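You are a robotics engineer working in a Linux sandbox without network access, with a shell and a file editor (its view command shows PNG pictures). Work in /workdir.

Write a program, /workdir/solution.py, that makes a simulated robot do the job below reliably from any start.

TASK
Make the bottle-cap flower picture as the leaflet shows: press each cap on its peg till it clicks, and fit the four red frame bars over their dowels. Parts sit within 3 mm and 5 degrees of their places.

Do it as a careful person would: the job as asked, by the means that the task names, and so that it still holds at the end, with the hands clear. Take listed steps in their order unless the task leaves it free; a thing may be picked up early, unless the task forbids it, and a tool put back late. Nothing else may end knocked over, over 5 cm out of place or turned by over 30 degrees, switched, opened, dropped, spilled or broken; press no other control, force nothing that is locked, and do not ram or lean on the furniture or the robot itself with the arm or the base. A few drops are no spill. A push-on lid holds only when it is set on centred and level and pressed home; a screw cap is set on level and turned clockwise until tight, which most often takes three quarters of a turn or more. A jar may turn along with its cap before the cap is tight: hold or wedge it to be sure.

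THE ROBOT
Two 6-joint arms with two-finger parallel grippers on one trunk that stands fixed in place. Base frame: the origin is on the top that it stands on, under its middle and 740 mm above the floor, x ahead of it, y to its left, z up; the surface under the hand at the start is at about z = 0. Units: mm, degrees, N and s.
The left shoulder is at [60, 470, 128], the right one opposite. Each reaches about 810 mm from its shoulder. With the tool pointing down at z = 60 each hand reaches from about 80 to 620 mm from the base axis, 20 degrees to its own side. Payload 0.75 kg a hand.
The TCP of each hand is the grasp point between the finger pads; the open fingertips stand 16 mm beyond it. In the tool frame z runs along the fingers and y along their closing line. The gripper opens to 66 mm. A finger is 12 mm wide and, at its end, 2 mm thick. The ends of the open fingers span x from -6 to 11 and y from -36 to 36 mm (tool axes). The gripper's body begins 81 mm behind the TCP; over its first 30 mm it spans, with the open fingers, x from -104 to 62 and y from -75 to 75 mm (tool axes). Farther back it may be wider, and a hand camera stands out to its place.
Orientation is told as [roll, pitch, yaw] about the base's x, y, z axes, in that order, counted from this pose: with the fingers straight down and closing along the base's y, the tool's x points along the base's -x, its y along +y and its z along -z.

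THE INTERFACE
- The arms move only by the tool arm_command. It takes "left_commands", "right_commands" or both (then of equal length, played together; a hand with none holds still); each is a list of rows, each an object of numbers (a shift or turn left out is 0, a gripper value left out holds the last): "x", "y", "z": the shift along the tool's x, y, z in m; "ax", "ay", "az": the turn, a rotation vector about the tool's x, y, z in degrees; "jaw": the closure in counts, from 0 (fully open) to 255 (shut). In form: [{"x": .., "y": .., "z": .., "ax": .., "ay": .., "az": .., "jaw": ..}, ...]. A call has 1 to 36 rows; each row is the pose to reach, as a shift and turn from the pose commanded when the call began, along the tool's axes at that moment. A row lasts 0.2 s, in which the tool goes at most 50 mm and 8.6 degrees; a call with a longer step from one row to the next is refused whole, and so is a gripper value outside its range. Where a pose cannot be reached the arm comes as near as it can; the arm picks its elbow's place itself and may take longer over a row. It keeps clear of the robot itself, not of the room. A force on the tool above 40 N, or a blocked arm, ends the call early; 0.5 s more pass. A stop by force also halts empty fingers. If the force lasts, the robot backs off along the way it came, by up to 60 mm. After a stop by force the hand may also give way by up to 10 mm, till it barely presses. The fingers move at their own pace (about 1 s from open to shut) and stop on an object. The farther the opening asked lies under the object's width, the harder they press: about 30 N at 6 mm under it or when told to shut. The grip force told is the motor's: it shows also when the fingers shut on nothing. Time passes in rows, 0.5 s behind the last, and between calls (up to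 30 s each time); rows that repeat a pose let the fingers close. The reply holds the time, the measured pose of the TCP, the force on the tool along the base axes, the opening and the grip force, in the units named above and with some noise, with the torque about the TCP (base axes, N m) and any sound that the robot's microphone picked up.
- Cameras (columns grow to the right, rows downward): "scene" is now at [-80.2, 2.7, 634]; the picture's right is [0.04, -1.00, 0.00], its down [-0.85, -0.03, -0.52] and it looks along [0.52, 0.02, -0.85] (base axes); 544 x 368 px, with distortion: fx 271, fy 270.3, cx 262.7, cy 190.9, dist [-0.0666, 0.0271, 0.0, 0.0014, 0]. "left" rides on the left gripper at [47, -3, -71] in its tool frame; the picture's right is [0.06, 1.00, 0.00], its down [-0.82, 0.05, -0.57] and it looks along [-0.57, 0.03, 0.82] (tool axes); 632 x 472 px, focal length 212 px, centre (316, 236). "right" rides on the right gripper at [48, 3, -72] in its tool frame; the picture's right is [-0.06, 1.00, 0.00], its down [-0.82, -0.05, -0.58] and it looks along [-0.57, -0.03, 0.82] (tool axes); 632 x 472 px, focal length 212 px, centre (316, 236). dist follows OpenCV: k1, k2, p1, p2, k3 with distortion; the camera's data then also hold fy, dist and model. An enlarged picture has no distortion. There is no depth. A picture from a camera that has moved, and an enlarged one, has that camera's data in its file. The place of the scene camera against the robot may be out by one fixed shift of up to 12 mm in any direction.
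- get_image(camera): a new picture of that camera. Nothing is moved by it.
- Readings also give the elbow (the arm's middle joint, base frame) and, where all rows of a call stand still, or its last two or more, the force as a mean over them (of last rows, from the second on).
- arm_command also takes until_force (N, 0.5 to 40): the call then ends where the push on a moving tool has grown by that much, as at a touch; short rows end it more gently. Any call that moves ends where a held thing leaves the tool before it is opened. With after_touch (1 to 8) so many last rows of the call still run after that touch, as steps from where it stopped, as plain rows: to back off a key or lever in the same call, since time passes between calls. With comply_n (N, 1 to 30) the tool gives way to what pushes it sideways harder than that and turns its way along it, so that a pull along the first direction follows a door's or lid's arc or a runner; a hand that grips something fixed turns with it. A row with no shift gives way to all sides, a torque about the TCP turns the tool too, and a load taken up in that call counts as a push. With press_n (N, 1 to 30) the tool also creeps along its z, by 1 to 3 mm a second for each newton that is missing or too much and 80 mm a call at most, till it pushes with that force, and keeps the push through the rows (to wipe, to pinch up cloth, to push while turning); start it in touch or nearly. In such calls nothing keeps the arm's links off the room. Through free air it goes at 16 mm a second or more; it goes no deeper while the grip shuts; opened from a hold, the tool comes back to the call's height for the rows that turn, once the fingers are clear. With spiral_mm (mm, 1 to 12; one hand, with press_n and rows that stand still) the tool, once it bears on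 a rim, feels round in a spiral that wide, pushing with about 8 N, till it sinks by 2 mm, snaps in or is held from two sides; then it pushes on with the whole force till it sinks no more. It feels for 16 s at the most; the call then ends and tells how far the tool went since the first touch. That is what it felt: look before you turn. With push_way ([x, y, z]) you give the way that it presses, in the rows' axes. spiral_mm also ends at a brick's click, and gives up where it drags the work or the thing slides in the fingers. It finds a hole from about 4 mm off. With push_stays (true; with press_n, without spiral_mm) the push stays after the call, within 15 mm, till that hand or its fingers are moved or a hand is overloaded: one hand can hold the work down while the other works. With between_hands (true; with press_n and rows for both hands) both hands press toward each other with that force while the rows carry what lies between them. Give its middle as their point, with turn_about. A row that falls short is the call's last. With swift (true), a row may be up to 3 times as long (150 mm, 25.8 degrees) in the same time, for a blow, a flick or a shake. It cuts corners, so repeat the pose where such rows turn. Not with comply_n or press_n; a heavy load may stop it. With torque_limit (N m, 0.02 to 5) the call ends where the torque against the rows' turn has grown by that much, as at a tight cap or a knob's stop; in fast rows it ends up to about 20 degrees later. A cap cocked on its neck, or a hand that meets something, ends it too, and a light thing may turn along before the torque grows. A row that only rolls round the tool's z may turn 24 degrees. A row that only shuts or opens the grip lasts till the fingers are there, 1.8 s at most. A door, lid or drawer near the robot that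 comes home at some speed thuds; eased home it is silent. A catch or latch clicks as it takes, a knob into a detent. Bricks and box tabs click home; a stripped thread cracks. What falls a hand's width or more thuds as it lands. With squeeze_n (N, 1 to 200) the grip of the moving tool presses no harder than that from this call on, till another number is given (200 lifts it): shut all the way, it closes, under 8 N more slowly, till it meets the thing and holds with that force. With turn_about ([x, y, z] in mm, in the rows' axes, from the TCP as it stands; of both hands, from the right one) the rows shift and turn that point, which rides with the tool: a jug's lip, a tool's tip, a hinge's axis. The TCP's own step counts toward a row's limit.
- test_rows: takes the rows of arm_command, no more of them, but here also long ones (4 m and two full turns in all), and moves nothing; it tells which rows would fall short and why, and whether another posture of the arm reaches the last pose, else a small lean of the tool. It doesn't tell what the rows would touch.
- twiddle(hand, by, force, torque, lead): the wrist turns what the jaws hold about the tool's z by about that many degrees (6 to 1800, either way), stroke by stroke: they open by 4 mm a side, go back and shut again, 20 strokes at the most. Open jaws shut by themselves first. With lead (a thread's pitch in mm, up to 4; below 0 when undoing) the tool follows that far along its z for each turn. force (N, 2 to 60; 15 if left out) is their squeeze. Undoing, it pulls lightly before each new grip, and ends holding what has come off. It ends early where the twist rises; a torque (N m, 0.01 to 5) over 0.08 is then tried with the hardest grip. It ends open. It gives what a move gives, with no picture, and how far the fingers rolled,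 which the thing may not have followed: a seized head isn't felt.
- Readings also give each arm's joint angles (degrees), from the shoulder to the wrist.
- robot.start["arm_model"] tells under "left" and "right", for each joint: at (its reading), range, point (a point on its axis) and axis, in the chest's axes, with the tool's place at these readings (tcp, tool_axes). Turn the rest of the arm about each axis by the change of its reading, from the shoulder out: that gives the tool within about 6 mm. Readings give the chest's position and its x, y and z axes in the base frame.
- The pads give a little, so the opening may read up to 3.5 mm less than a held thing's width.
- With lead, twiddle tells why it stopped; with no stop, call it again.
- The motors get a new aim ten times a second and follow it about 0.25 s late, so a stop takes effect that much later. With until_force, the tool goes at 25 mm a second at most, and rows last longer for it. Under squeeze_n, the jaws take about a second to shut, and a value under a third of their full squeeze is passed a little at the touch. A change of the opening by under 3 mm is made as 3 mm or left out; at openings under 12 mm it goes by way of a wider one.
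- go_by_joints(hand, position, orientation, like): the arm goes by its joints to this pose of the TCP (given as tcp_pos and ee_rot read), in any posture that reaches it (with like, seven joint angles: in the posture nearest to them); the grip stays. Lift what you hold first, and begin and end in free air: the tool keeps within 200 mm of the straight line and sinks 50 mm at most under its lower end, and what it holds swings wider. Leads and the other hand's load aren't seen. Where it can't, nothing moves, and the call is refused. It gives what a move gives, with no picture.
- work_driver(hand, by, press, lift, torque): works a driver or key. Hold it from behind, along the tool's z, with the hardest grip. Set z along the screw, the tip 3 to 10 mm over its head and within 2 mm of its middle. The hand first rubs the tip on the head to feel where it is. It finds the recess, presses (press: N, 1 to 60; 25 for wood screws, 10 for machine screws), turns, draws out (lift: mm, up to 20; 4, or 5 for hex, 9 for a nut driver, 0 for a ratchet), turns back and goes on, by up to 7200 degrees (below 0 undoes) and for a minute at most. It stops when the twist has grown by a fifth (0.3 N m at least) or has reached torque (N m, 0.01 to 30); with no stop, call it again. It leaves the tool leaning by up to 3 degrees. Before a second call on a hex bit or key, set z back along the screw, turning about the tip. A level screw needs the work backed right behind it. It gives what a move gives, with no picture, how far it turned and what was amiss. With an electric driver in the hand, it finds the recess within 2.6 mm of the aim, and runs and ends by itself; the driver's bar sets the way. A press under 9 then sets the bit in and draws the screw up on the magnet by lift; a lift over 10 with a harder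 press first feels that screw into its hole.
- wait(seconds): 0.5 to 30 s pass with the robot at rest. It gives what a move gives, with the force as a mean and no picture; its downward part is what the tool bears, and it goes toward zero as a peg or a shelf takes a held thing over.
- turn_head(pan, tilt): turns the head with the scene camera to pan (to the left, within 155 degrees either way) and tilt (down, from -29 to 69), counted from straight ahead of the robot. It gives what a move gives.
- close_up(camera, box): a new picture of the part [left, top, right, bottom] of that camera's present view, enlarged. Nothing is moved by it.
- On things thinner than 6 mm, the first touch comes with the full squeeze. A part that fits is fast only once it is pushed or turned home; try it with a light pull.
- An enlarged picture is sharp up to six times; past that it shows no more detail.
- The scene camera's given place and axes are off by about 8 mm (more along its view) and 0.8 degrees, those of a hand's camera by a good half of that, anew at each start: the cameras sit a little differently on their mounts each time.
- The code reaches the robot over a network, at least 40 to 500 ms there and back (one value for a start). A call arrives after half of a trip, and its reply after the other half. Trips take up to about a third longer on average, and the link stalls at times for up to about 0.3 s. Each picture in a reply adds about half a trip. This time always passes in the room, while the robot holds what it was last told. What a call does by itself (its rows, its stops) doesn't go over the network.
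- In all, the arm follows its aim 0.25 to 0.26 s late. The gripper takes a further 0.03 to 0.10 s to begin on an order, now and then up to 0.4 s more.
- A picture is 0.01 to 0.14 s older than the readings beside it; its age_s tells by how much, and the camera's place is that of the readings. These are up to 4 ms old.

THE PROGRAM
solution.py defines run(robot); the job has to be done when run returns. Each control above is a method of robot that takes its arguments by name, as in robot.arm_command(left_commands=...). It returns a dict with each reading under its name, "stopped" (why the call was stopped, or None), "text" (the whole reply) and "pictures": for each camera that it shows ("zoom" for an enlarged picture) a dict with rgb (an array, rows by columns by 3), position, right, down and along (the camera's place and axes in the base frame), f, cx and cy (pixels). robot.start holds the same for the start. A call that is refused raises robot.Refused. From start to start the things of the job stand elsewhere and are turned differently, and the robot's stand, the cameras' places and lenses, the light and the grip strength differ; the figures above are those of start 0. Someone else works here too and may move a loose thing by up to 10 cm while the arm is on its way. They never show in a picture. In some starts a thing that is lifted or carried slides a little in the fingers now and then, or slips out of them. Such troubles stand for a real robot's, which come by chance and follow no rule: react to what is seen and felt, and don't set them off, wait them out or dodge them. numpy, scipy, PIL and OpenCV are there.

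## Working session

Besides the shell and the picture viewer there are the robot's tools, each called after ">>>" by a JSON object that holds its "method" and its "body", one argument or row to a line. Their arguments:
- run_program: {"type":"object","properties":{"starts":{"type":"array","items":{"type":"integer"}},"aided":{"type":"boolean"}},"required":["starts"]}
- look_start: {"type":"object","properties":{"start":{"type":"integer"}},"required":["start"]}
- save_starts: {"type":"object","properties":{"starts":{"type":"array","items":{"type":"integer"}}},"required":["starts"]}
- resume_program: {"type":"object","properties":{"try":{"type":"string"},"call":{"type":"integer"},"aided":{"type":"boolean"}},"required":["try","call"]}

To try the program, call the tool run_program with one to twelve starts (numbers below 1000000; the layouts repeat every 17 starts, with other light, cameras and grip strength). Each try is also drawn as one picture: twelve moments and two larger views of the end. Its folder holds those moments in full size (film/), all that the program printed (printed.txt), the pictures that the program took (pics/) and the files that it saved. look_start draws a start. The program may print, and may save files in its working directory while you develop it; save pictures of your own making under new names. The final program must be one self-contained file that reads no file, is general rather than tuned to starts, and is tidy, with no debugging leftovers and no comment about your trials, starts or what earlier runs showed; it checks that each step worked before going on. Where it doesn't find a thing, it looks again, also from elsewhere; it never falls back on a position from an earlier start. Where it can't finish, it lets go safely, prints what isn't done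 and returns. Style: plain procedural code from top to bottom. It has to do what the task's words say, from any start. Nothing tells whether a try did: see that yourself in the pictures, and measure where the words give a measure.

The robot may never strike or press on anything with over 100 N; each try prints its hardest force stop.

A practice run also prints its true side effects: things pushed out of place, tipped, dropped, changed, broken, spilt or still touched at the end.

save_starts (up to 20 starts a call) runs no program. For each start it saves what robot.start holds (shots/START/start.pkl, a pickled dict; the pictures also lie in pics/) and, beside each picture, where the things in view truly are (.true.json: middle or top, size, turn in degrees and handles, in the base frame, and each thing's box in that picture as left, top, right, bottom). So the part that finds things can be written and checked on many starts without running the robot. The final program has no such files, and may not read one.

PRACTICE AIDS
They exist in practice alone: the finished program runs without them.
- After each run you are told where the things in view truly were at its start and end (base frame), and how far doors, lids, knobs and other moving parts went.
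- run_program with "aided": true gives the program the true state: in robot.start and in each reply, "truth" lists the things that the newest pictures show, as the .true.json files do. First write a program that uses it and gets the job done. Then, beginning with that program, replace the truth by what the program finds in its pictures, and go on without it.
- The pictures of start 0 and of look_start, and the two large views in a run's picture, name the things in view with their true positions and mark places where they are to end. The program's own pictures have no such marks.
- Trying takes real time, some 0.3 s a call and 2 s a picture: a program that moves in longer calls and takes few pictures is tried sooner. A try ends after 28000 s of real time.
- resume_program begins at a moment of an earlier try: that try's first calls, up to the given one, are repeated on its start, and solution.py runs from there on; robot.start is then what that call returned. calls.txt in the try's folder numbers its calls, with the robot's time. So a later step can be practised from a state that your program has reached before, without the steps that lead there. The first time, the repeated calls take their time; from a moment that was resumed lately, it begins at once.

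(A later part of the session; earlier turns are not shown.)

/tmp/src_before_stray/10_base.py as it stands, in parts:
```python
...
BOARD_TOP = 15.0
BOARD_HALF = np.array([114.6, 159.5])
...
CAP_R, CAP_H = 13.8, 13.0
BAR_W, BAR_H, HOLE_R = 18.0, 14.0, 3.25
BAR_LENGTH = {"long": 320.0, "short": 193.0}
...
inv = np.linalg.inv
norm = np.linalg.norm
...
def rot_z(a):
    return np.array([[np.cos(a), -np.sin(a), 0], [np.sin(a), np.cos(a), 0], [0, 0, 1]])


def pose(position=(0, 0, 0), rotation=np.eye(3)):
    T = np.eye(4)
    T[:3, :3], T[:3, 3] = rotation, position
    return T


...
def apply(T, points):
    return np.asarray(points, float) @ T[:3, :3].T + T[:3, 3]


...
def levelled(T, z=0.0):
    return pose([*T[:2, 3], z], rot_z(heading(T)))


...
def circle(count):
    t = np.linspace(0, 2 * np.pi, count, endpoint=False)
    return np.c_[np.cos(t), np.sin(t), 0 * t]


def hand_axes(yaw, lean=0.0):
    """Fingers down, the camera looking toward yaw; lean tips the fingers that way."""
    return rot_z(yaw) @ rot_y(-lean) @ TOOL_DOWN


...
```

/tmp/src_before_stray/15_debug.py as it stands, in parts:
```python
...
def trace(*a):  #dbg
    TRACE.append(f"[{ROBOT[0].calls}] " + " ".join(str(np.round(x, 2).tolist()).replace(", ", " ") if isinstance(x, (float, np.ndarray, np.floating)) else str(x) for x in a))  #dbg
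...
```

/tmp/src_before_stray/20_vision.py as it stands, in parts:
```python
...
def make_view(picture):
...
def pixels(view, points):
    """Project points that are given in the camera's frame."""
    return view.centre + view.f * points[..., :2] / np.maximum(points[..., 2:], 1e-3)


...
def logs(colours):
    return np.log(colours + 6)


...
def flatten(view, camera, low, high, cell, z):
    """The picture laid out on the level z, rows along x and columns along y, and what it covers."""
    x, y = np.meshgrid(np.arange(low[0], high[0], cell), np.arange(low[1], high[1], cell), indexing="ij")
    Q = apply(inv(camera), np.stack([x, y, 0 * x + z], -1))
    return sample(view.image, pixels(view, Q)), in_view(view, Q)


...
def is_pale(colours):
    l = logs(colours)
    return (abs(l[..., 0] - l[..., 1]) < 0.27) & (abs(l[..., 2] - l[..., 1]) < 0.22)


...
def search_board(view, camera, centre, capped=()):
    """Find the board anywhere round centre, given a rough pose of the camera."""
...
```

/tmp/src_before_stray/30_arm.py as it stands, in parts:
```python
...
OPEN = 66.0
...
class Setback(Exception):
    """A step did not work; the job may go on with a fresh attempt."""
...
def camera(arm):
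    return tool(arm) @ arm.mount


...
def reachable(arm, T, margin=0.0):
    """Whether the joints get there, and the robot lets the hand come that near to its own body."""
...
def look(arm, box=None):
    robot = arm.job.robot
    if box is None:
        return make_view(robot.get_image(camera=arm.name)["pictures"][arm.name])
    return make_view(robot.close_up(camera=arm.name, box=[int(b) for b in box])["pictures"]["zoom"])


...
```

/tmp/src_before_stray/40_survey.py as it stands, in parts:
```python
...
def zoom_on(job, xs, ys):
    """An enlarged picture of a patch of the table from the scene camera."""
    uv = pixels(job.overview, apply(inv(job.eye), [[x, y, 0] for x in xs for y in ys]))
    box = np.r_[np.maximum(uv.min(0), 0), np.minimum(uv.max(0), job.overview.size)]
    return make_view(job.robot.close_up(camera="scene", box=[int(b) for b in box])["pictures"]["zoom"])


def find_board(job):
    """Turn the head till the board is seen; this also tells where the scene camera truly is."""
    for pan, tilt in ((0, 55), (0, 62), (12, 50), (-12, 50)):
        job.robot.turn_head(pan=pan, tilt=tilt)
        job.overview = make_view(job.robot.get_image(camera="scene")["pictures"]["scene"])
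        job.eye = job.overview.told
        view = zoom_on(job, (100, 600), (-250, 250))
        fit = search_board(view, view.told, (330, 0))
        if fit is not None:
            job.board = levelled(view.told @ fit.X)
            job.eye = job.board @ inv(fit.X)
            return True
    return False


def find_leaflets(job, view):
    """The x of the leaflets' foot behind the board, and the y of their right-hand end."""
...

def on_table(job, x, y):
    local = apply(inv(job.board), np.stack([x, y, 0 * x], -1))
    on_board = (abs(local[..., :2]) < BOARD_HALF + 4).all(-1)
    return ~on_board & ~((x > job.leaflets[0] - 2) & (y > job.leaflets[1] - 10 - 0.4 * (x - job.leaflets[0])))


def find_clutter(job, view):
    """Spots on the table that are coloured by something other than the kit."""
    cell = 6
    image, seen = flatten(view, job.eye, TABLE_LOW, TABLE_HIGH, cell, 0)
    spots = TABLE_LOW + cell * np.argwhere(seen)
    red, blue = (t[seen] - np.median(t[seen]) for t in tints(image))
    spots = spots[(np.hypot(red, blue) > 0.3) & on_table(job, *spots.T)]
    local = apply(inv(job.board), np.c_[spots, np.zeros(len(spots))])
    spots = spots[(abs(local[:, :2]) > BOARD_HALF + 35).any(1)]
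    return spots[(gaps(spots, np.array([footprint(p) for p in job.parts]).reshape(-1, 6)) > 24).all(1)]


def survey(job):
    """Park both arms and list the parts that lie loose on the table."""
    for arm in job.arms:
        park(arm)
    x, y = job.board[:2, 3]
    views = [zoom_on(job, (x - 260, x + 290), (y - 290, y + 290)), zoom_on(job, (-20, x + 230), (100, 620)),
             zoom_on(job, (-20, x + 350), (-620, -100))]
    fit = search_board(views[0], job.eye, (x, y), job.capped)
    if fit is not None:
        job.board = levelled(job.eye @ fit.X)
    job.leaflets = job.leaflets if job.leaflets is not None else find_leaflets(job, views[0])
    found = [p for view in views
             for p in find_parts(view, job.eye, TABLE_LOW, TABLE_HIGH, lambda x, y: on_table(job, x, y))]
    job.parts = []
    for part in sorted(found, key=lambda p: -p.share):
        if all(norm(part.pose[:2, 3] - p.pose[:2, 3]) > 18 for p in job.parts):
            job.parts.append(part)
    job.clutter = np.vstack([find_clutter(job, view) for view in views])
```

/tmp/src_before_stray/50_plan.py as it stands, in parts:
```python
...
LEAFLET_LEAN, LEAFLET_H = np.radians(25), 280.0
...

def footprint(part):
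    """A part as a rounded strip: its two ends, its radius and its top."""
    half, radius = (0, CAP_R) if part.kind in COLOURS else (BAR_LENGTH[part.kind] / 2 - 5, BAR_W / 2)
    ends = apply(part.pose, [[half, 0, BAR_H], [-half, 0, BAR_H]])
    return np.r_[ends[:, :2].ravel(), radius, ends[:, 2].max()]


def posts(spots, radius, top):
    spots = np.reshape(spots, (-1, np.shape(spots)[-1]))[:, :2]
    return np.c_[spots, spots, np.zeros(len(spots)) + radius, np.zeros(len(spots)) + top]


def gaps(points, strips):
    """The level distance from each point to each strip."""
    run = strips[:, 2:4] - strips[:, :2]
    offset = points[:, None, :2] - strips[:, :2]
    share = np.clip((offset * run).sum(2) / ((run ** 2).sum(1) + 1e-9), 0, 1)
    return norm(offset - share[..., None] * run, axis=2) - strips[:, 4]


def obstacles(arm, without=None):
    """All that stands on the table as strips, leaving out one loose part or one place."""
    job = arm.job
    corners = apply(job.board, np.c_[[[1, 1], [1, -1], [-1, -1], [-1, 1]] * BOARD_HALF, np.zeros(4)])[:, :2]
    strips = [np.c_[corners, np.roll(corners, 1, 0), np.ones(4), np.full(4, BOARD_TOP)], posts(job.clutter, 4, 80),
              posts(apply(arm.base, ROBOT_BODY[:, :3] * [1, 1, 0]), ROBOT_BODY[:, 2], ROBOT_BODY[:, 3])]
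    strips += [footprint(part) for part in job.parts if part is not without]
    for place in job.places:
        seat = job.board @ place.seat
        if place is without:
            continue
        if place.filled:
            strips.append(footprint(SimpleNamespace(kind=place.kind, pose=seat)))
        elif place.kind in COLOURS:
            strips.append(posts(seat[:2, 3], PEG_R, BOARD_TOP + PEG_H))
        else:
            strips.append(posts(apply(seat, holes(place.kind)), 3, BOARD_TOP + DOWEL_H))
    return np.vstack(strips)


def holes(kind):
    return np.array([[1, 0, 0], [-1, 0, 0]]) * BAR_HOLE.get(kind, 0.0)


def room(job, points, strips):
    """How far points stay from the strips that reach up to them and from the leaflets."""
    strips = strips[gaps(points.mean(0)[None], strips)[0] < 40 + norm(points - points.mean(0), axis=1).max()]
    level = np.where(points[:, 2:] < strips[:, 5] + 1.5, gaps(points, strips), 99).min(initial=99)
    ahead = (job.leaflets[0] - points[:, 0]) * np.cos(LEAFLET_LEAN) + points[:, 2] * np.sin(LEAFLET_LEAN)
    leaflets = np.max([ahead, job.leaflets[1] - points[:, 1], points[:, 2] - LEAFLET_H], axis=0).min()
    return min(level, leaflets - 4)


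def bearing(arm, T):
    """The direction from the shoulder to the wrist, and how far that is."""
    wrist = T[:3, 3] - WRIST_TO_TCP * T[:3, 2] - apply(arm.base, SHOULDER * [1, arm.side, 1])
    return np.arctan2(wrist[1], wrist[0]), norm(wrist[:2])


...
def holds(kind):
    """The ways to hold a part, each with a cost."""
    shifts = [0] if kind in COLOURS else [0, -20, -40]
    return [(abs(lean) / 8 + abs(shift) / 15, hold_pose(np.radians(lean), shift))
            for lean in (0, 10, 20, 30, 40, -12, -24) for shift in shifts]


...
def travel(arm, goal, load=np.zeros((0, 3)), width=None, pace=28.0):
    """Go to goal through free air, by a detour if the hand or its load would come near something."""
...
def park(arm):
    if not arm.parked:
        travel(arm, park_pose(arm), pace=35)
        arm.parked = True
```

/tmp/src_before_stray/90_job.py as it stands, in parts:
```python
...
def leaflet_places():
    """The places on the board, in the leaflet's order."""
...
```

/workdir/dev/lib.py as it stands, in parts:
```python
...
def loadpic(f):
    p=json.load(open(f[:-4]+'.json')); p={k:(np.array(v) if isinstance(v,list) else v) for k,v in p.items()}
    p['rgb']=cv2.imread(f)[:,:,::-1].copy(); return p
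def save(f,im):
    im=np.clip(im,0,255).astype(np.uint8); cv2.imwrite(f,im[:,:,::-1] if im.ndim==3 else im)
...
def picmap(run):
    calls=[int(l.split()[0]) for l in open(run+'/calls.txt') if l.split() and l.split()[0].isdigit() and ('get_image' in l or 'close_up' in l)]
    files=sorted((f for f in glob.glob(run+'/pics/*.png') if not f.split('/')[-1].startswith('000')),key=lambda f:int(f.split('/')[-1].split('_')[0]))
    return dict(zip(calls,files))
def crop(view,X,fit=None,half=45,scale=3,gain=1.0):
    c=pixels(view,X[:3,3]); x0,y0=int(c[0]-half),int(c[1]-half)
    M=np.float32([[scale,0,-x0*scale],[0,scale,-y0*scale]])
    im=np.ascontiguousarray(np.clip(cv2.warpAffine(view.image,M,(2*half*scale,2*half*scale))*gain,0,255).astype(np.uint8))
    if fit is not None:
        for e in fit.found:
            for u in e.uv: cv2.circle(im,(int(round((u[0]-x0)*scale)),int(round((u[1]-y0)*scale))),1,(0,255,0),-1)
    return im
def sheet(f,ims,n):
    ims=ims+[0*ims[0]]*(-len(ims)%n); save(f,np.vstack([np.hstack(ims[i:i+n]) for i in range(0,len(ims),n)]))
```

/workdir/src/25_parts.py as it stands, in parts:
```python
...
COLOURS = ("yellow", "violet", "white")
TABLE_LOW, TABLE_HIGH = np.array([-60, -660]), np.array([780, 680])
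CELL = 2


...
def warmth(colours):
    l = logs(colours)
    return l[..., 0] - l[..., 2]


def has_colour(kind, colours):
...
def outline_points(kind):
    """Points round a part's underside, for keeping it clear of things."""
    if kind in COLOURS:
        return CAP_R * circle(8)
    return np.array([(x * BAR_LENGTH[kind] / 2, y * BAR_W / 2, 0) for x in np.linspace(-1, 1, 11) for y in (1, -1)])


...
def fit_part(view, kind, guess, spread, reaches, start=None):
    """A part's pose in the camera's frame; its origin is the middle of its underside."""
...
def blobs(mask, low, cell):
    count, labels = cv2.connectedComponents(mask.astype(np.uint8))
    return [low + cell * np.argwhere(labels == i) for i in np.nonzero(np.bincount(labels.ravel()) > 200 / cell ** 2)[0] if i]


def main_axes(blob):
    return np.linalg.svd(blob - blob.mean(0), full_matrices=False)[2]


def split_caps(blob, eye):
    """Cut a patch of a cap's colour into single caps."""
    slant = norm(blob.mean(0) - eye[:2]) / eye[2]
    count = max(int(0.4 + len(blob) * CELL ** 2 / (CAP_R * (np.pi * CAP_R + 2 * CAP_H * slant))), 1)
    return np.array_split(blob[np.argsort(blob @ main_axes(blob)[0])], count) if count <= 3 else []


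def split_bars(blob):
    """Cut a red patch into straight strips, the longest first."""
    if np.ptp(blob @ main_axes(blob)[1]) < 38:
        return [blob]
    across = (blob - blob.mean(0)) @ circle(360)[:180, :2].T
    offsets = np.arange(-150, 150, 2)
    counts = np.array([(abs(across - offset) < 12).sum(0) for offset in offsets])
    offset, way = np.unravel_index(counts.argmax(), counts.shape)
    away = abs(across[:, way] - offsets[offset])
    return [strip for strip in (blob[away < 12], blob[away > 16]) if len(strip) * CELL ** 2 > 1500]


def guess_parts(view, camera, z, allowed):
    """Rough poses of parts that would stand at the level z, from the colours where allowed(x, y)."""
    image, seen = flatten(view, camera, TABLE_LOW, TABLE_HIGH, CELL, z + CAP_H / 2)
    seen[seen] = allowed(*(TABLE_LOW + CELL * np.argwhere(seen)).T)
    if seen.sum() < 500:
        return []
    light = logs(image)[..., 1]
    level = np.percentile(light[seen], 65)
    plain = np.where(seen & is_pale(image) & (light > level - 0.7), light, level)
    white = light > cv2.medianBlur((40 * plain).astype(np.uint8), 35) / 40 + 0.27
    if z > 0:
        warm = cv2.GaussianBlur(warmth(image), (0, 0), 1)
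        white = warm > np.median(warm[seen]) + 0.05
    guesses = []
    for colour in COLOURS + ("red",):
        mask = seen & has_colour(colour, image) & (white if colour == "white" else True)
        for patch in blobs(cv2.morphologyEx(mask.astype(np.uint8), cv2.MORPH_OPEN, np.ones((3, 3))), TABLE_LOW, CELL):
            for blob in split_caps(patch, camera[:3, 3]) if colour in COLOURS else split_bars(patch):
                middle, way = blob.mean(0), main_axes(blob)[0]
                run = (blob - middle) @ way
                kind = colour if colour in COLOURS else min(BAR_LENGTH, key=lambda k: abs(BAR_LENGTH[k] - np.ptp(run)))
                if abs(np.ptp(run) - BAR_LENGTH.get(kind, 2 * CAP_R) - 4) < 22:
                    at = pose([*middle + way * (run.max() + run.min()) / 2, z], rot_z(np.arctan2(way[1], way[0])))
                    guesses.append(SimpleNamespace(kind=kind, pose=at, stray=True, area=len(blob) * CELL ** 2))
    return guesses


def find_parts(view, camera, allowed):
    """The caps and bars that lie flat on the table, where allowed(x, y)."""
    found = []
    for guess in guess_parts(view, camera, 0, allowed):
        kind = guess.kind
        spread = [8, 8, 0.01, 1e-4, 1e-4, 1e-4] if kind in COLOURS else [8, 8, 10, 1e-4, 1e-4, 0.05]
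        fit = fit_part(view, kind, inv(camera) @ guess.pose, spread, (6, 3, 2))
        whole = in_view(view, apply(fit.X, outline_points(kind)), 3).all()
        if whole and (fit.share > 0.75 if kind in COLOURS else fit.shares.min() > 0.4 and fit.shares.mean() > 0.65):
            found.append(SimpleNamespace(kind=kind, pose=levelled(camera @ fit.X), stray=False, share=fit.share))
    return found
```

View /workdir/v/a.png

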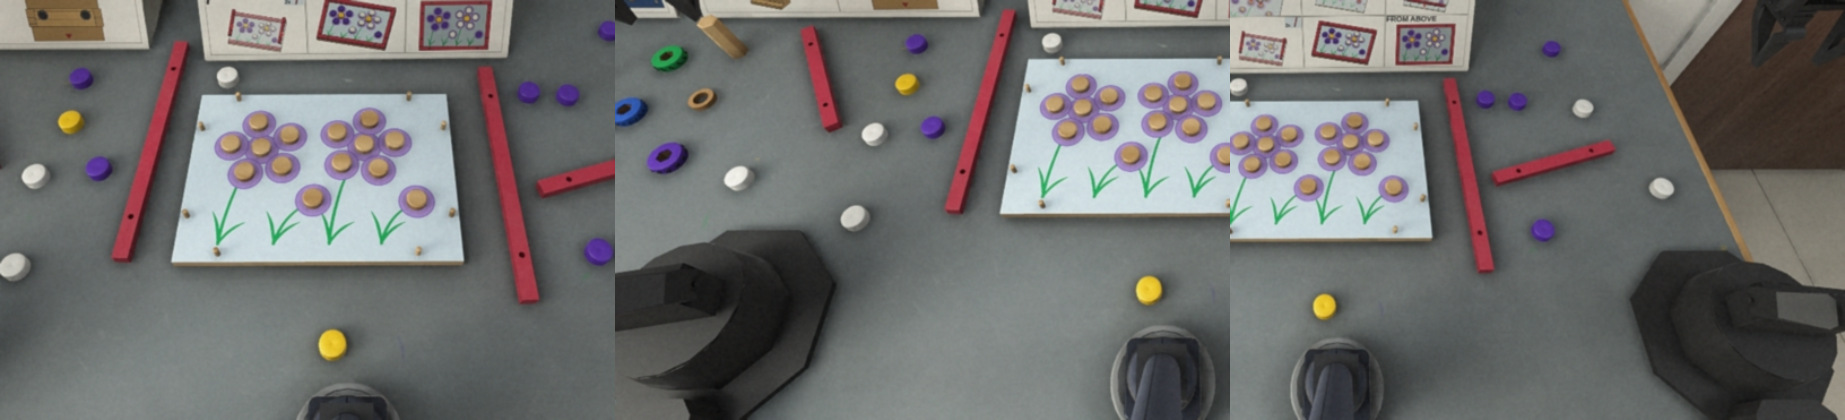

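```bash
cd /workdir && python3 - <<'E'
import re
def sub(f, a, b, n=1):
    s = open(f).read()
    assert s.count(a) >= 1, (f, a[:60])
    open(f, 'w').write(s.replace(a, b) if n == 0 else s.replace(a, b, n))

# ---- parts
s = open('src/25_parts.py').read()
i, j = s.index('def split_caps'), s.index('def split_bars')
s = s[:i] + '''def explain_caps(kind, blob, eye):
    """The caps that would make a patch of their colour: kind, middle and direction of each."""
    slant = norm(blob.mean(0) - eye[:2]) / eye[2]
    caps = len(blob) * CELL ** 2 / (CAP_R * (np.pi * CAP_R + 2 * CAP_H * slant))
    count, way = max(int(0.4 + caps), 1), main_axes(blob)[0]
    if count > 3 or not 0.45 < caps / count < 1.3:
        return []
    pieces = np.array_split(blob[np.argsort(blob @ way)], count)
    return [(kind, piece.mean(0), way) for piece in pieces if np.ptp(piece @ main_axes(piece)[0]) < 54]


''' + s[j:]
i, j = s.index('def guess_parts'), s.index('def find_parts')
s = s[:i] + '''def explain_bars(blob):
    """The same for a red patch; where a strip is too short, either of its ends may be hidden."""
    bars = []
    for strip in split_bars(blob):
        middle, way = strip.mean(0), main_axes(strip)[0]
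        run = (strip - middle) @ way
        for kind, length in BAR_LENGTH.items():
            lack = length + 6 - np.ptp(run)
            if -20 < lack < 70:
                shifts = [0] if lack < 14 else [lack / 2, -lack / 2]
                bars += [(kind, middle + way * ((run.max() + run.min()) / 2 + shift), way) for shift in shifts]
    return bars


def guess_parts(view, camera, z, allowed):
    """Rough poses of parts that would stand at the level z, from the colours where allowed(x, y)."""
    image, seen = flatten(view, camera, TABLE_LOW, TABLE_HIGH, CELL, z + CAP_H / 2)
    seen[seen] = allowed(*(TABLE_LOW + CELL * np.argwhere(seen)).T)
    if seen.sum() < 500:
        return []
    if z > 0:
        warm = cv2.GaussianBlur(warmth(image), (0, 0), 1)
        white = warm > np.median(warm[seen]) + 0.05
    else:
        light = logs(image)[..., 1]
        level = np.percentile(light[seen], 65)
        plain = np.where(seen & is_pale(image) & (light > level - 0.7), light, level)
        white = light > cv2.medianBlur((40 * plain).astype(np.uint8), 35) / 40 + 0.27
    guesses = []
    for colour in COLOURS + ("red",):
        mask = seen & has_colour(colour, image) & (white if colour == "white" else True)
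        for blob in blobs(cv2.morphologyEx(mask.astype(np.uint8), cv2.MORPH_OPEN, np.ones((3, 3))), TABLE_LOW, CELL):
            guesses += explain_caps(colour, blob, camera[:3, 3]) if colour in COLOURS else explain_bars(blob)
    return [SimpleNamespace(kind=kind, pose=pose([*middle, z], rot_z(np.arctan2(way[1], way[0]))), stray=True)
            for kind, middle, way in guesses]


''' + s[j:]
open('src/25_parts.py', 'w').write(s)

# ---- survey
s = open('src/40_survey.py').read()
s = s.replace('TABLE_LOW, TABLE_HIGH = np.array([-60, -660]), np.array([780, 680])\n\n', '')
s = s.replace('''            job.eye = job.board @ inv(fit.X)
            return True
    return False
''', '''            job.eye = job.board @ inv(fit.X)
            return
    raise Setback("the board is not in sight")
''')
i, j = s.index('def on_table'), s.index('def find_clutter')
s = s[:i] + '''def on_board(job, x, y):
    local = apply(inv(job.board), np.stack([x, y, 0 * x], -1))
    return (abs(local[..., :2]) < BOARD_HALF + 4).all(-1)


def on_table(job, x, y):
    behind_leaflets = (x > job.leaflets[0] - 2) & (y > job.leaflets[1] - 10 - 0.4 * (x - job.leaflets[0]))
    return ~on_board(job, x, y) & ~behind_leaflets


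''' + s[j:]
s = s.replace('np.array([footprint(p) for p in job.parts]).reshape(-1, 6)', 'footprints(job.parts)')
i = s.index('def survey')
s = s[:i] + '''def fitted_parts(job):
    return [SimpleNamespace(kind=p.kind, pose=job.board @ p.seat) for p in job.places if p.filled]


def missing(job, kind):
    """How many parts of a kind are neither fitted nor known to lie somewhere."""
    return sum(p.kind == kind and not p.filled for p in job.places) - sum(p.kind == kind for p in job.parts)


def is_known(job, part):
    """Whether a part is listed already."""
    return any(norm(part.pose[:2, 3] - p.pose[:2, 3]) < (18 if part.kind in COLOURS and not part.stray else 26)
               or part.kind in BAR_LENGTH and np.ptp(gaps(apply(part.pose, holes(part.kind)), footprints([p]))) < 8
               and gaps(part.pose[None, :3, 3], footprints([p]))[0, 0] < 5
               for p in job.parts if (p.kind == part.kind or p.kind in BAR_LENGTH and part.kind in BAR_LENGTH))


def find_strays(job, view, eye, kind):
    """Parts of a kind that seem to lie askew or on the board."""
    alike = footprints([p for p in fitted_parts(job) if p.kind == kind or p.kind in BAR_LENGTH])

    def allowed(x, y):
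        return (on_table(job, x, y) | on_board(job, x, y)) & (gaps(np.c_[x, y], alike) > 7).all(1)

    return [part for part in guess_parts(view, eye, BOARD_TOP, allowed) if part.kind == kind]


def list_parts(job, shots):
    """Add the loose parts that these views show; those near a mishap may also lie askew."""
    def from_mishap(part):
        return min(norm(part.pose[:2, 3] - spot) for spot in job.mishaps)

    found = [part for view, eye in shots for part in find_parts(view, eye, lambda x, y: on_table(job, x, y))]
    for part in sorted(found, key=lambda p: -p.share):
        if not is_known(job, part):
            job.parts.append(part)
    for kind in (*COLOURS, *BAR_LENGTH):
        if job.mishaps and missing(job, kind) > 0:
            for part in sorted((p for shot in shots for p in find_strays(job, *shot, kind)), key=from_mishap):
                if from_mishap(part) < 200 and missing(job, kind) > 0 and not is_known(job, part):
                    job.parts.append(part)


def survey(job):
    """Park both arms, see where the board is and list the parts that lie loose."""
    for arm in job.arms:
        park(arm)
    x, y = job.board[:2, 3]
    views = [zoom_on(job, (x - 260, x + 290), (y - 290, y + 290)), zoom_on(job, (-20, x + 230), (100, 620)),
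             zoom_on(job, (-20, x + 350), (-620, -100))]
    fit = search_board(views[0], job.eye, (x, y), job.capped)
    if fit is not None:
        job.board = levelled(job.eye @ fit.X)
    if job.leaflets is None:
        job.leaflets = find_leaflets(job, views[0])
    job.parts = []
    list_parts(job, [(view, job.eye) for view in views])
    job.clutter = np.vstack([find_clutter(job, view) for view in views])


def look_round(job):
    """Search with the hand cameras for what the scene camera cannot see."""
    for arm in job.arms:
        for x, y, yaw in ((330, 450, 45), (330, 300, 0), (280, 120, -30), (200, 160, -110)):
            goal = pose([x, y * arm.side, 170], hand_axes(np.radians(yaw) * arm.side))
            if reachable(arm, goal, 0.04):
                travel(arm, goal, width=OPEN)
                list_parts(job, [(look(arm), camera(arm))])
        park(arm)


'''
open('src/40_survey.py', 'w').write(s)

# ---- plan
s = open('src/50_plan.py').read()
i, j = s.index('def footprint'), s.index('def posts')
s = s[:i] + '''def footprints(parts):
    """Parts as rounded strips: the two ends, the radius and the top of each."""
    strips = np.zeros((len(parts), 6))
    for strip, part in zip(strips, parts):
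        half, radius = (0, CAP_R) if part.kind in COLOURS else (BAR_LENGTH[part.kind] / 2 - 5, BAR_W / 2)
        ends = apply(part.pose, [[half, 0, BAR_H], [-half, 0, BAR_H]])
        strip[:] = [*ends[:, :2].ravel(), radius, ends[:, 2].max()]
    return strips


''' + s[j:]
s = s.replace("    strips += [footprint(part) for part in job.parts if part is not without]\n    for place in job.places:\n        seat = job.board @ place.seat\n        if place is without:\n            continue\n        if place.filled:\n            strips.append(footprint(SimpleNamespace(kind=place.kind, pose=seat)))\n        elif place.kind in COLOURS:\n",
 "    strips.append(footprints([part for part in job.parts + fitted_parts(job) if part is not without]))\n    for place in job.places:\n        seat = job.board @ place.seat\n        if place is without or place.filled:\n            continue\n        if place.kind in COLOURS:\n")
i, j = s.index('def room'), s.index('def bearing')
s = s[:i] + '''def leaflet_room(job, points):
    """How far points stay from the leaflets, which lean back behind the board."""
    ahead = (job.leaflets[0] - points[:, 0]) * np.cos(LEAFLET_LEAN) + points[:, 2] * np.sin(LEAFLET_LEAN)
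    return np.max([ahead, job.leaflets[1] - points[:, 1], points[:, 2] - LEAFLET_H], axis=0).min() - 4


def room(job, points, strips):
    """How far points stay from the strips that reach up to them and from the leaflets."""
    strips = strips[gaps(points.mean(0)[None], strips)[0] < 40 + norm(points - points.mean(0), axis=1).max()]
    level = np.where(points[:, 2:] < strips[:, 5] + 1.5, gaps(points, strips), 99).min(initial=99)
    return min(level, leaflet_room(job, points))


''' + s[j:]
s = s.replace("shifts = [0] if kind in COLOURS else [0, -20, -40]", 'shifts = {"long": [0, -20, -40], "short": [0, -20]}.get(kind, [0])')
open('src/50_plan.py', 'w').write(s)
E
cat > dev/c10.py <<'E'
exec(open('/workdir/dev/lib.py').read())
exec(open('/workdir/src/90_job.py').read())
import time
for run in sorted(glob.glob('runs/01[234]_*')):
    PM=picmap(run); L=pickle.load(open(run+'/log.pkl','rb')); B,eye=L[0][-2:]
    job=SimpleNamespace(board=B,eye=eye,parts=[],mishaps=[],places=leaflet_places()); t=time.process_time()
    views=[make_view(loadpic(PM[n])) for n in (6,7,8)]
    job.leaflets=find_leaflets(job,views[0])
    list_parts(job,[(v,eye) for v in views]); parts=job.parts
    st=[(k,np.round(p.pose[:2,3]).tolist()) for k in (*COLOURS,*BAR_LENGTH) for v in views for p in find_strays(job,v,eye,k) if not is_known(job,p)]
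    g=min(gaps(apply(p.pose,outline_points(p.kind)),footprints([q for q in parts if q is not p])).min() for p in parts)
    print(run[5:],[sum(p.kind==k for p in parts) for k in COLOURS+('long','short')],round(min(p.share for p in parts),2),round(g,1),round(time.process_time()-t,1),st)
E
python3 dev/c10.py
```

```text
012_start0 [2, 6, 6, 2, 2] 0.9 25.3 3.7 [('white', [21.0, -448.0])]
012_start9 [2, 6, 6, 2, 2] 0.88 24.1 3.1 [('white', [170.0, 130.0]), ('white', [-21.0, -428.0]), ('white', [170.0, -90.0])]
013_start1 [2, 6, 6, 2, 2] 0.9 24.5 3.9 [('white', [539.0, 234.0])]
013_start2 [2, 6, 6, 2, 2] 0.81 26.4 3.9 [('white', [430.0, 604.0])]
013_start3 [2, 6, 6, 2, 2] 0.76 28.1 4.1 [('white', [58.0, -495.0])]
013_start7 [2, 6, 6, 2, 2] 0.94 23.0 4.1 [('violet', [195.0, 576.0]), ('white', [123.0, 124.0]), ('white', [53.0, 568.0]), ('white', [-16.0, -440.0]), ('white', [-16.0, -408.0])]
014_start10 [2, 6, 6, 2, 2] 0.77 23.8 4.3 [('white', [-13.0, -440.0]), ('white', [-15.0, -411.0]), ('white', [153.0, -488.0])]
014_start11 [2, 6, 6, 2, 2] 0.78 18.9 4.6 [('white', [89.0, -369.0]), ('white', [167.0, -7.0]), ('white', [483.0, 297.0]), ('white', [485.0, 246.0]), ('white', [486.0, 199.0]), ('white', [17.0, 368.0]), ('white', [66.0, 618.0]), ('white', [63.0, 657.0]), ('white', [486.0, 70.0]), ('white', [486.0, 117.0]), ('white', [-21.0, -448.0])]
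014_start12 [2, 6, 6, 2, 2] 0.94 21.9 4.0 [('violet', [302.0, 576.0])]
014_start13 [2, 6, 6, 2, 2] 0.91 16.6 3.8 [('white', [347.0, 628.0])]
014_start14 [2, 6, 6, 2, 2] 0.96 18.8 3.8 [('white', [-18.0, -425.0]), ('white', [219.0, -223.0])]
014_start15 [2, 6, 6, 2, 2] 0.87 28.3 3.4 [('white', [-25.0, 443.0])]
014_start16 [2, 6, 6, 2, 2] 0.89 29.7 3.4 [('white', [77.0, 151.0]), ('white', [79.0, 188.0]), ('white', [192.0, 397.0]), ('white', [213.0, 412.0]), ('white', [446.0, 262.0]), ('white', [-7.0, 37.0])]
014_start4 [2, 6, 6, 2, 2] 0.86 26.6 3.9 []
014_start5 [2, 6, 6, 2, 2] 0.78 25.2 3.9 [('white', [224.0, -150.0]), ('short', [389.0, -280.0])]
014_start6 [2, 6, 6, 2, 2] 0.84 31.2 4.2 [('white', [214.0, 274.0]), ('white', [234.0, 285.0]), ('white', [561.0, 362.0]), ('white', [562.0, 254.0]), ('white', [-10.0, -100.0]), ('white', [273.0, 195.0]), ('white', [673.0, -640.0]), ('white', [697.0, -636.0])]
014_start8 [2, 6, 6, 2, 2] 0.96 21.5 3.8 [('white', [1.0, 372.0]), ('white', [517.0, 175.0]), ('white', [517.0, 133.0]), ('white', [517.0, 91.0])]
```

```bash
cd /workdir && python3 - <<'E'
s=open('src/25_parts.py').read()
a=s[s.index('    if z > 0:\n'):s.index('    guesses = []\n    for colour')]
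b='''    light = logs(image)[..., 1]
    level = np.percentile(light[seen], 65 if z == 0 else 25)
    if z == 0:
        plain = np.where(seen & is_pale(image) & (light > level - 0.7), light, level)
        white = light > cv2.medianBlur((40 * plain).astype(np.uint8), 35) / 40 + 0.27
    else:
        warm, bright = cv2.GaussianBlur(warmth(image), (0, 0), 1), seen & (light > level + 0.4)
        white = bright & (warm > np.percentile(warm[bright | ~bright.any()], 25) + 0.08)
'''
s=s.replace(a,b).replace('fit.share > 0.75 if','fit.share > 0.68 if')
open('src/25_parts.py','w').write(s)
s=open('src/40_survey.py').read()
s=s.replace("return (on_table(job, x, y) | on_board(job, x, y)) & (gaps","return (on_table(job, x + 22, y) | on_board(job, x + 22, y)) & (gaps")
open('src/40_survey.py','w').write(s)
E
python3 dev/c10.py | cut -c1-200; ls runs/020_start15 
cat > dev/c13.py <<'E'
exec(open('/workdir/dev/lib.py').read())
exec(open('/workdir/src/90_job.py').read())
ims=[]
for run in sorted(glob.glob('runs/020_*')):
    PM=picmap(run); L=pickle.load(open(run+'/log.pkl','rb')); B,eye=L[0][-2:]
    job=SimpleNamespace(board=B,eye=eye,parts=[],mishaps=[],places=leaflet_places())
    job.leaflets=find_leaflets(job,make_view(loadpic(PM[6])))
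    v=make_view(loadpic(PM[max(PM)]))
    list_parts(job,[(v,eye)])
    st=[p for k in (*COLOURS,*BAR_LENGTH) for p in find_strays(job,v,eye,k) if not is_known(job,p)]
    im=np.ascontiguousarray(np.clip(v.image,0,255).astype(np.uint8))
    for p in job.parts+st:
        u=pixels(v,apply(inv(eye)@p.pose,[0,0,7])).astype(int)
        cv2.circle(im,tuple(u.tolist()),20,(255,0,0) if p.stray else (0,255,0),1); cv2.putText(im,p.kind[0],(int(u[0])+15,int(u[1])-12),0,0.5,(0,0,0),1)
    ims.append(cv2.resize(im,(900,int(900*im.shape[0]/im.shape[1]))))
save('v/a.png',np.vstack(ims))
E
python3 dev/c13.py
```

```text
012_start0 [2, 6, 6, 2, 2] 0.9 25.3 4.1 [('white', [52.0, -611.0])]
012_start9 [2, 6, 6, 2, 2] 0.88 24.1 3.7 [('white', [-1.0, 59.0])]
013_start1 [2, 6, 6, 2, 2] 0.9 24.5 4.0 [('white', [125.0, 611.0]), ('white', [123.0, -598.0]), ('white', [163.0, -598.0]), ('white', [203.0, -599.0])]
013_start2 [2, 6, 6, 2, 2] 0.81 26.4 3.9 [('white', [148.0, -567.0]), ('white', [168.0, -552.0])]
013_start3 [2, 6, 6, 2, 2] 0.76 28.1 3.6 []
013_start7 [2, 6, 6, 2, 2] 0.94 23.0 3.6 [('violet', [195.0, 576.0]), ('white', [-27.0, 225.0]), ('white', [154.0, -639.0]), ('white', [139.0, -612.0]), ('white', [140.0, -581.0])]
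014_start10 [2, 6, 6, 2, 2] 0.77 23.8 3.3 [('white', [-5.0, -587.0])]
014_start11 [2, 6, 6, 2, 2] 0.78 18.9 4.0 [('white', [52.0, 63.0]), ('white', [73.0, 42.0]), ('white', [-23.0, -289.0]), ('white', [-24.0, -167.0]), ('white', [609.0, -648.0])]
014_start12 [2, 6, 6, 2, 2] 0.94 21.9 3.3 [('violet', [302.0, 576.0]), ('white', [128.0, -581.0]), ('white', [166.0, -581.0]), ('white', [207.0, -583.0])]
014_start13 [2, 6, 6, 2, 2] 0.91 16.6 3.2 [('white', [300.0, 413.0])]
014_start14 [2, 6, 6, 2, 2] 0.96 18.8 3.6 [('white', [4.0, -578.0]), ('white', [42.0, -582.0]), ('white', [50.0, -610.0]), ('white', [136.0, -581.0]), ('white', [169.0, -583.0]), ('white', [511.0, -58
014_start15 [2, 6, 6, 2, 2] 0.87 28.3 4.0 []
014_start16 [2, 6, 6, 2, 2] 0.89 29.7 3.4 [('white', [144.0, -593.0]), ('white', [193.0, -591.0])]
014_start4 [2, 6, 6, 2, 2] 0.86 26.6 3.6 []
014_start5 [2, 6, 6, 2, 2] 0.78 25.2 3.4 [('white', [-15.0, -592.0]), ('white', [16.0, -592.0]), ('white', [46.0, -592.0]), ('white', [133.0, -591.0]), ('white', [160.0, -590.0]), ('white', [189.0, -5
014_start6 [2, 6, 6, 2, 2] 0.84 31.2 4.0 [('white', [261.0, 213.0]), ('white', [219.0, 289.0]), ('white', [216.0, 113.0]), ('white', [204.0, 414.0]), ('white', [-12.0, -227.0]), ('white', [149.0, -593
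014_start8 [2, 6, 6, 2, 2] 0.96 21.5 3.6 [('white', [117.0, -585.0]), ('white', [163.0, -584.0])]
calls.txt
film
film.png
log.pkl
pics
printed.txt
solution.py
trace.txt
```

View /workdir/v/a.png

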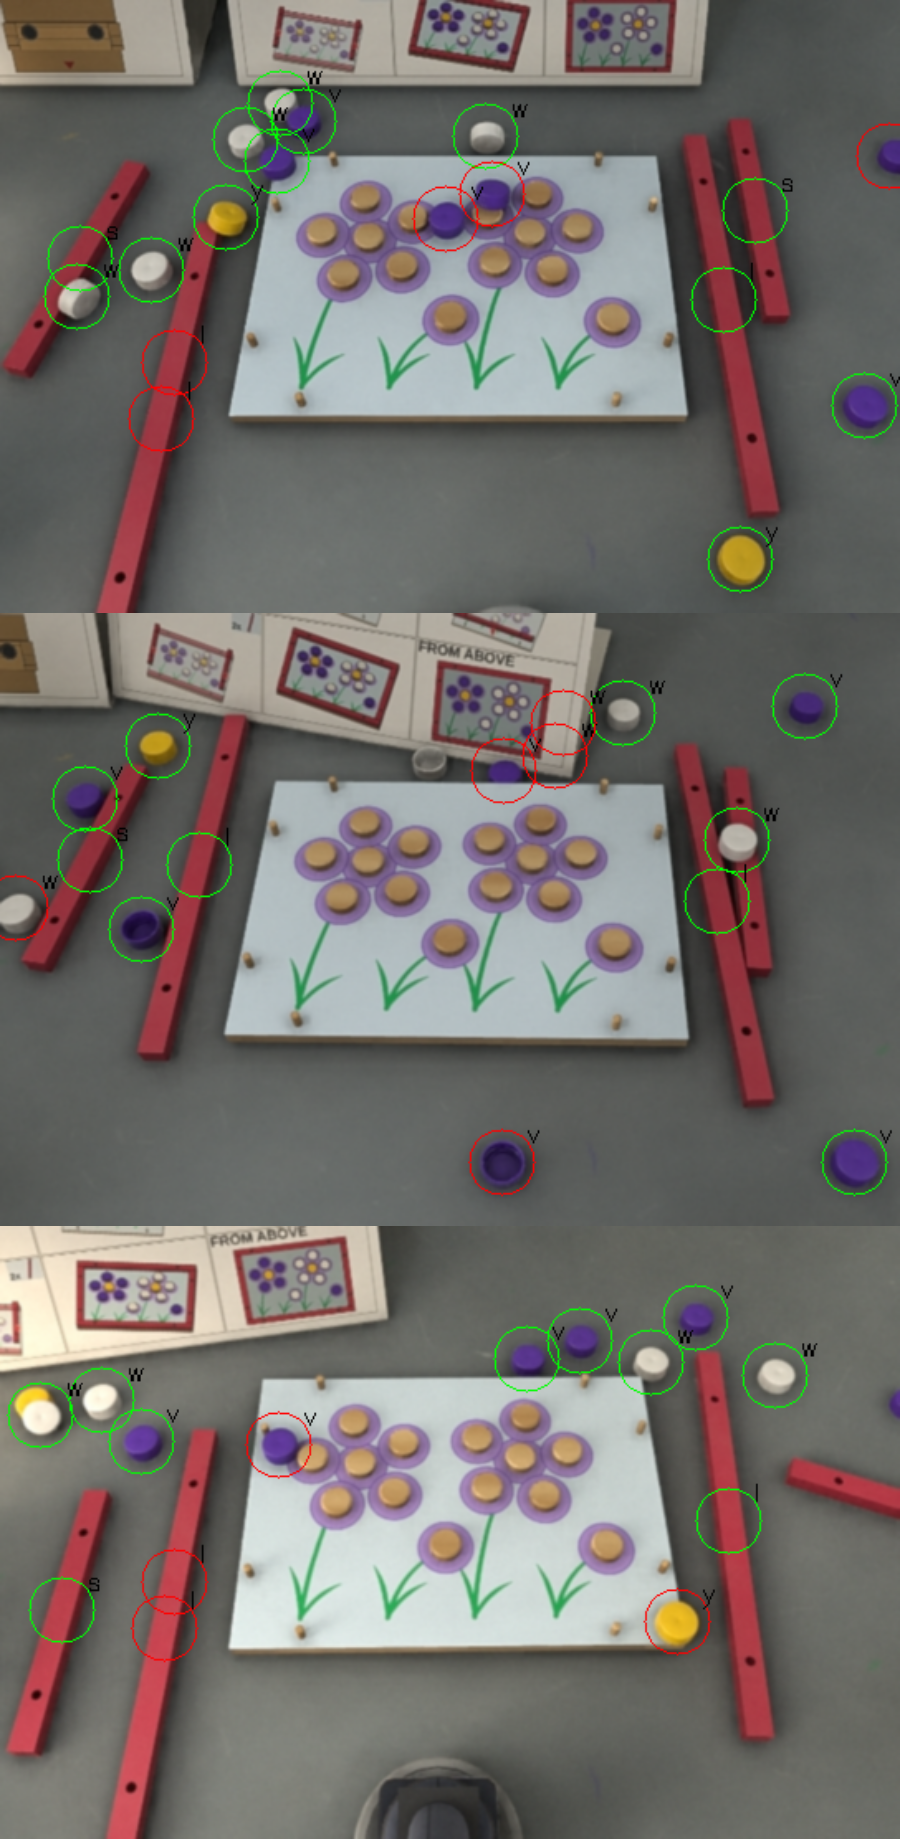

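```bash
cd /workdir && python3 - <<'E'
s=open('src/25_parts.py').read()
i,j=s.index('def guess_parts'),s.index('    guesses = []\n    for colour')
s=s[:i]+'''def white_patches(image, table, board):
    """What is lighter than the table round it, or warmer than the bluish board."""
    light, warm = logs(image)[..., 1], cv2.GaussianBlur(warmth(image), (0, 0), 1)
    level = np.percentile(light[table], 65)
    plain = np.where(table & is_pale(image) & (light > level - 0.7), light, level)
    white = table & (light > cv2.medianBlur((40 * plain).astype(np.uint8), 35) / 40 + 0.27)
    board = board & is_pale(image)
    if board.any():
        white |= board & (warm > np.median(warm[board]) + 0.07) & (light > np.median(light[board]) - 0.3)
    return white


def guess_parts(job, view, camera, z, allowed):
    """Rough poses of parts that would stand at the level z, from the colours where allowed(x, y)."""
    image, seen = flatten(view, camera, TABLE_LOW, TABLE_HIGH, CELL, z + CAP_H / 2)
    x, y = TABLE_LOW[:, None, None] + CELL * np.indices(seen.shape)
    seen[seen] = allowed(x[seen], y[seen])
    board = on_board(job, x, y)
    if (seen & ~board).sum() < 500:
        return []
    white = white_patches(image, seen & ~board, seen & board)
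'''+s[j:]
s=s.replace('''def find_parts(view, camera, allowed):
    """The caps and bars that lie flat on the table, where allowed(x, y)."""''','''def find_parts(job, view, camera):
    """The caps and bars that lie flat on the table."""''').replace("guess_parts(view, camera, 0, allowed):\n        kind","guess_parts(job, view, camera, 0, lambda x, y: on_table(job, x, y)):\n        kind")
open('src/25_parts.py','w').write(s)
s=open('src/40_survey.py').read()
s=s.replace("find_parts(view, eye, lambda x, y: on_table(job, x, y))","find_parts(job, view, eye)").replace("guess_parts(view, eye, BOARD_TOP","guess_parts(job, view, eye, BOARD_TOP")
s=s.replace("(on_table(job, x + 22, y) | on_board(job, x + 22, y))","(on_table(job, x + 15, y) | on_board(job, x + 15, y))")
open('src/40_survey.py','w').write(s)
E
python3 dev/c10.py | cut -c1-200; python3 - <<'E'
exec(open('/workdir/dev/lib.py').read())
import re,collections
S=collections.defaultdict(list)
for run in sorted(glob.glob('/workdir/runs/01[234]_*')):
    kind=None
    for l in open(run+'/trace.txt'):
        m=re.search(r'PLAN (\w+)',l)
        if m: kind=m.group(1)
        m=re.search(r'\] load \[([^\]]*)\]',l)
        if m: S['load',kind].append(np.mean([float(x) for x in m.group(1).split()]))
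        m=re.search(r'\] locate (\w+) \[([^\]]*)\]',l)
        if m: S['loc',kind].append(float(m.group(2).split()[0]))
for k,v in sorted(S.items()): print(k,len(v),np.percentile(v,[0,2,5,10,50]))
E
```

```text
012_start0 [2, 6, 6, 2, 2] 0.9 25.3 4.0 [('white', [512.0, -596.0])]
012_start9 [2, 6, 6, 2, 2] 0.88 24.1 4.4 []
013_start1 [2, 6, 6, 2, 2] 0.9 24.5 4.1 [('white', [117.0, -597.0]), ('white', [503.0, -605.0])]
013_start2 [2, 6, 6, 2, 2] 0.81 26.4 4.7 [('white', [459.0, -542.0])]
013_start3 [2, 6, 6, 2, 2] 0.76 28.1 4.6 [('white', [-19.0, -537.0]), ('white', [484.0, -529.0])]
013_start7 [2, 6, 6, 2, 2] 0.94 23.0 4.5 [('violet', [195.0, 576.0]), ('white', [446.0, -581.0])]
014_start10 [2, 6, 6, 2, 2] 0.77 23.8 4.6 [('white', [-3.0, -587.0]), ('white', [514.0, -588.0])]
014_start11 [2, 6, 6, 2, 2] 0.78 18.9 5.1 []
014_start12 [2, 6, 6, 2, 2] 0.94 21.9 4.5 [('violet', [302.0, 576.0]), ('white', [500.0, -585.0])]
014_start13 [2, 6, 6, 2, 2] 0.91 16.6 4.3 [('white', [-24.0, 556.0]), ('white', [31.0, 631.0]), ('white', [-18.0, -554.0]), ('white', [452.0, -543.0])]
014_start14 [2, 6, 6, 2, 2] 0.96 18.8 4.3 [('white', [-1.0, -577.0]), ('white', [41.0, -580.0]), ('white', [54.0, -612.0]), ('white', [504.0, -579.0])]
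014_start15 [2, 6, 6, 2, 2] 0.87 28.3 4.4 [('white', [-17.0, -545.0]), ('white', [488.0, -536.0])]
014_start16 [2, 6, 6, 2, 2] 0.89 29.7 4.1 [('white', [514.0, -595.0])]
014_start4 [2, 6, 6, 2, 2] 0.86 26.6 4.2 [('white', [-20.0, -591.0]), ('white', [511.0, -595.0])]
014_start5 [2, 6, 6, 2, 2] 0.78 25.2 3.9 [('white', [511.0, -584.0]), ('short', [389.0, -280.0])]
014_start6 [2, 6, 6, 2, 2] 0.84 31.2 4.2 [('white', [147.0, -596.0])]
014_start8 [2, 6, 6, 2, 2] 0.96 21.5 3.7 []
('load', 'long') 66 [0.48  0.483 0.488 0.545 0.86 ]
('load', 'short') 38 [0.93  0.94  0.946 0.952 0.967]
('load', 'violet') 106 [0.19  0.229 0.365 0.42  0.81 ]
('load', 'white') 99 [0.42 0.43 0.47 0.54 0.78]
('load', 'yellow') 33 [0.38  0.495 0.56  0.656 0.83 ]
('loc', 'long') 88 [0.01 1.   1.   1.   1.  ]
('loc', 'short') 94 [0.51  0.623 0.66  1.    1.   ]
('loc', 'violet') 321 [0.    0.494 0.62  0.85  1.   ]
('loc', 'white') 316 [0.61  0.933 0.97  1.    1.   ]
('loc', 'yellow') 98 [0.    0.    0.79  0.897 1.   ]
```

```bash
cd /workdir && sed -i 's/return (on_table(job, x + 15, y) | on_board(job, x + 15, y)) & (gaps(np.c_\[x, y\], alike) > 7).all(1)/near = (on_table(job, x + 15, y) | on_board(job, x + 15, y)) \& (abs(y) < 515)\n        return near \& (gaps(np.c_[x, y], alike) > 7).all(1)/' src/40_survey.py && grep -hE "locate (violet|short|white|yellow) \[0\.[3-6]" runs/01[234]_*/trace.txt -H | cut -c6-90
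```

```text
012_start0/trace.txt:[225] locate violet [0.6] [-0.04 -0.37 0.0 -0.0 -0.0 0.0]
012_start0/trace.txt:[238] locate violet [0.62] [0.5 -0.25 0.01 0.0 0.0 -0.0]
012_start0/trace.txt:[486] locate violet [0.67] [-0.92 0.36 -0.01 -0.0 -0.0 -0.0]
012_start9/trace.txt:[568] locate short [0.66 0.0 0.42] [-0.74 0.01 -0.14 -0.0 -0.0 0
012_start9/trace.txt:[578] locate short [0.64 0.0 0.5] [-0.46 0.22 -0.23 -0.0 -0.0 0.
012_start9/trace.txt:[582] locate short [0.52 0.0 0.23] [-0.06 0.04 -0.06 0.0 0.0 -0.
012_start9/trace.txt:[592] locate short [0.66 0.0 0.5] [-0.58 -0.02 -0.04 -0.0 0.0 0.
012_start9/trace.txt:[595] locate short [0.51 0.0 0.25] [0.03 0.04 0.13 -0.0 0.0 0.02
012_start9/trace.txt:[605] locate short [0.65 0.0 0.42] [-0.39 0.14 -0.06 0.0 -0.0 0.
013_start1/trace.txt:[216] locate violet [0.54] [-0.21 0.72 -0.04 0.0 0.0 -0.0]
013_start1/trace.txt:[366] locate white [0.67] [0.06 -0.16 0.06 -0.0 -0.0 -0.0]
013_start2/trace.txt:[191] locate violet [0.6] [-0.31 0.17 -0.04 -0.0 -0.0 0.0]
013_start2/trace.txt:[210] locate violet [0.58] [-0.48 0.27 -0.03 -0.0 -0.0 0.0]
013_start2/trace.txt:[223] locate violet [0.56] [-0.53 0.36 -0.03 0.0 -0.0 0.0]
013_start2/trace.txt:[236] locate violet [0.53] [-0.12 0.65 -0.03 0.0 -0.0 0.0]
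013_start2/trace.txt:[272] locate violet [0.61] [-4.92 1.47 -0.04 -0.0 0.0 0.0]
013_start2/trace.txt:[275] locate violet [0.44] [-1.05 0.24 -0.03 -0.0 0.0 0.0]
013_start2/trace.txt:[285] locate violet [0.62] [-5.12 1.28 -0.04 0.0 0.0 0.0]
013_start2/trace.txt:[289] locate violet [0.5] [-0.92 0.34 -0.03 -0.0 0.0 0.0]
013_start2/trace.txt:[299] locate violet [0.64] [-5.03 1.42 -0.04 0.0 0.0 0.0]
013_start2/trace.txt:[303] locate violet [0.42] [-0.93 0.24 -0.02 -0.0 0.0 0.0]
013_start2/trace.txt:[313] locate violet [0.65] [-4.83 1.35 -0.05 0.0 0.0 0.0]
013_start2/trace.txt:[315] locate violet [0.49] [-1.19 0.2 -0.03 -0.0 0.0 0.0]
013_start3/trace.txt:[168] locate violet [0.6] [-0.83 0.19 0.02 0.0 -0.0 -0.0]
013_start3/trace.txt:[180] locate violet [0.62] [-0.24 0.7 0.01 -0.0 0.0 -0.0]
013_start3/trace.txt:[395] locate white [0.61] [0.46 0.27 0.04 0.0 0.0 -0.0]
```

```bash
cd /workdir && cat > dev/c14.py <<'E'
exec(open('/workdir/dev/lib.py').read())
ims=[];R=[]
for run in sorted(glob.glob('runs/01[234]_*')):
    PM=picmap(run); L=pickle.load(open(run+'/log.pkl','rb')); done=set()
    for l in L:
        if l[0]=='locate' and l[2] in COLOURS and l[1] in PM and l[1] not in done:
            done.add(l[1])
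            if l[2]!='violet' and np.random.rand()>0.25: continue
            v=make_view(loadpic(PM[l[1]])); eye=l[3]
            fit=fit_part(v,l[2],inv(eye)@l[5],[4,4,0.1,1e-4,1e-4,1e-4],(4,2,2))
            R.append((fit.share,run[5:],l[1],l[2],crop(v,fit.X,fit,55,2,1.5)))
R.sort(key=lambda r:r[0])
print([(round(r[0],2),)+r[1:4] for r in R[:14]]); print(np.percentile([r[0] for r in R],[2,5,10,20,50]))
sheet('v/a.png',[r[4] for r in R[:14]],7)
E
python3 dev/c14.py
```

```text
[(np.float64(0.0), '012_start9', 205, 'violet'), (np.float64(0.0), '014_start10', 117, 'violet'), (np.float64(0.0), '014_start12', 164, 'violet'), (np.float64(0.0), '014_start14', 117, 'violet'), (np.float64(0.0), '014_start8', 48, 'yellow'), (np.float64(0.69), '012_start0', 225, 'violet'), (np.float64(0.69), '012_start0', 238, 'violet'), (np.float64(0.78), '013_start2', 303, 'violet'), (np.float64(0.81), '013_start2', 315, 'violet'), (np.float64(0.81), '014_start6', 532, 'violet'), (np.float64(0.82), '012_start0', 486, 'violet'), (np.float64(0.85), '014_start15', 242, 'violet'), (np.float64(0.86), '013_start2', 275, 'violet'), (np.float64(0.86), '013_start3', 255, 'violet')]
[0.771 0.875 0.931 0.972 1.   ]
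```

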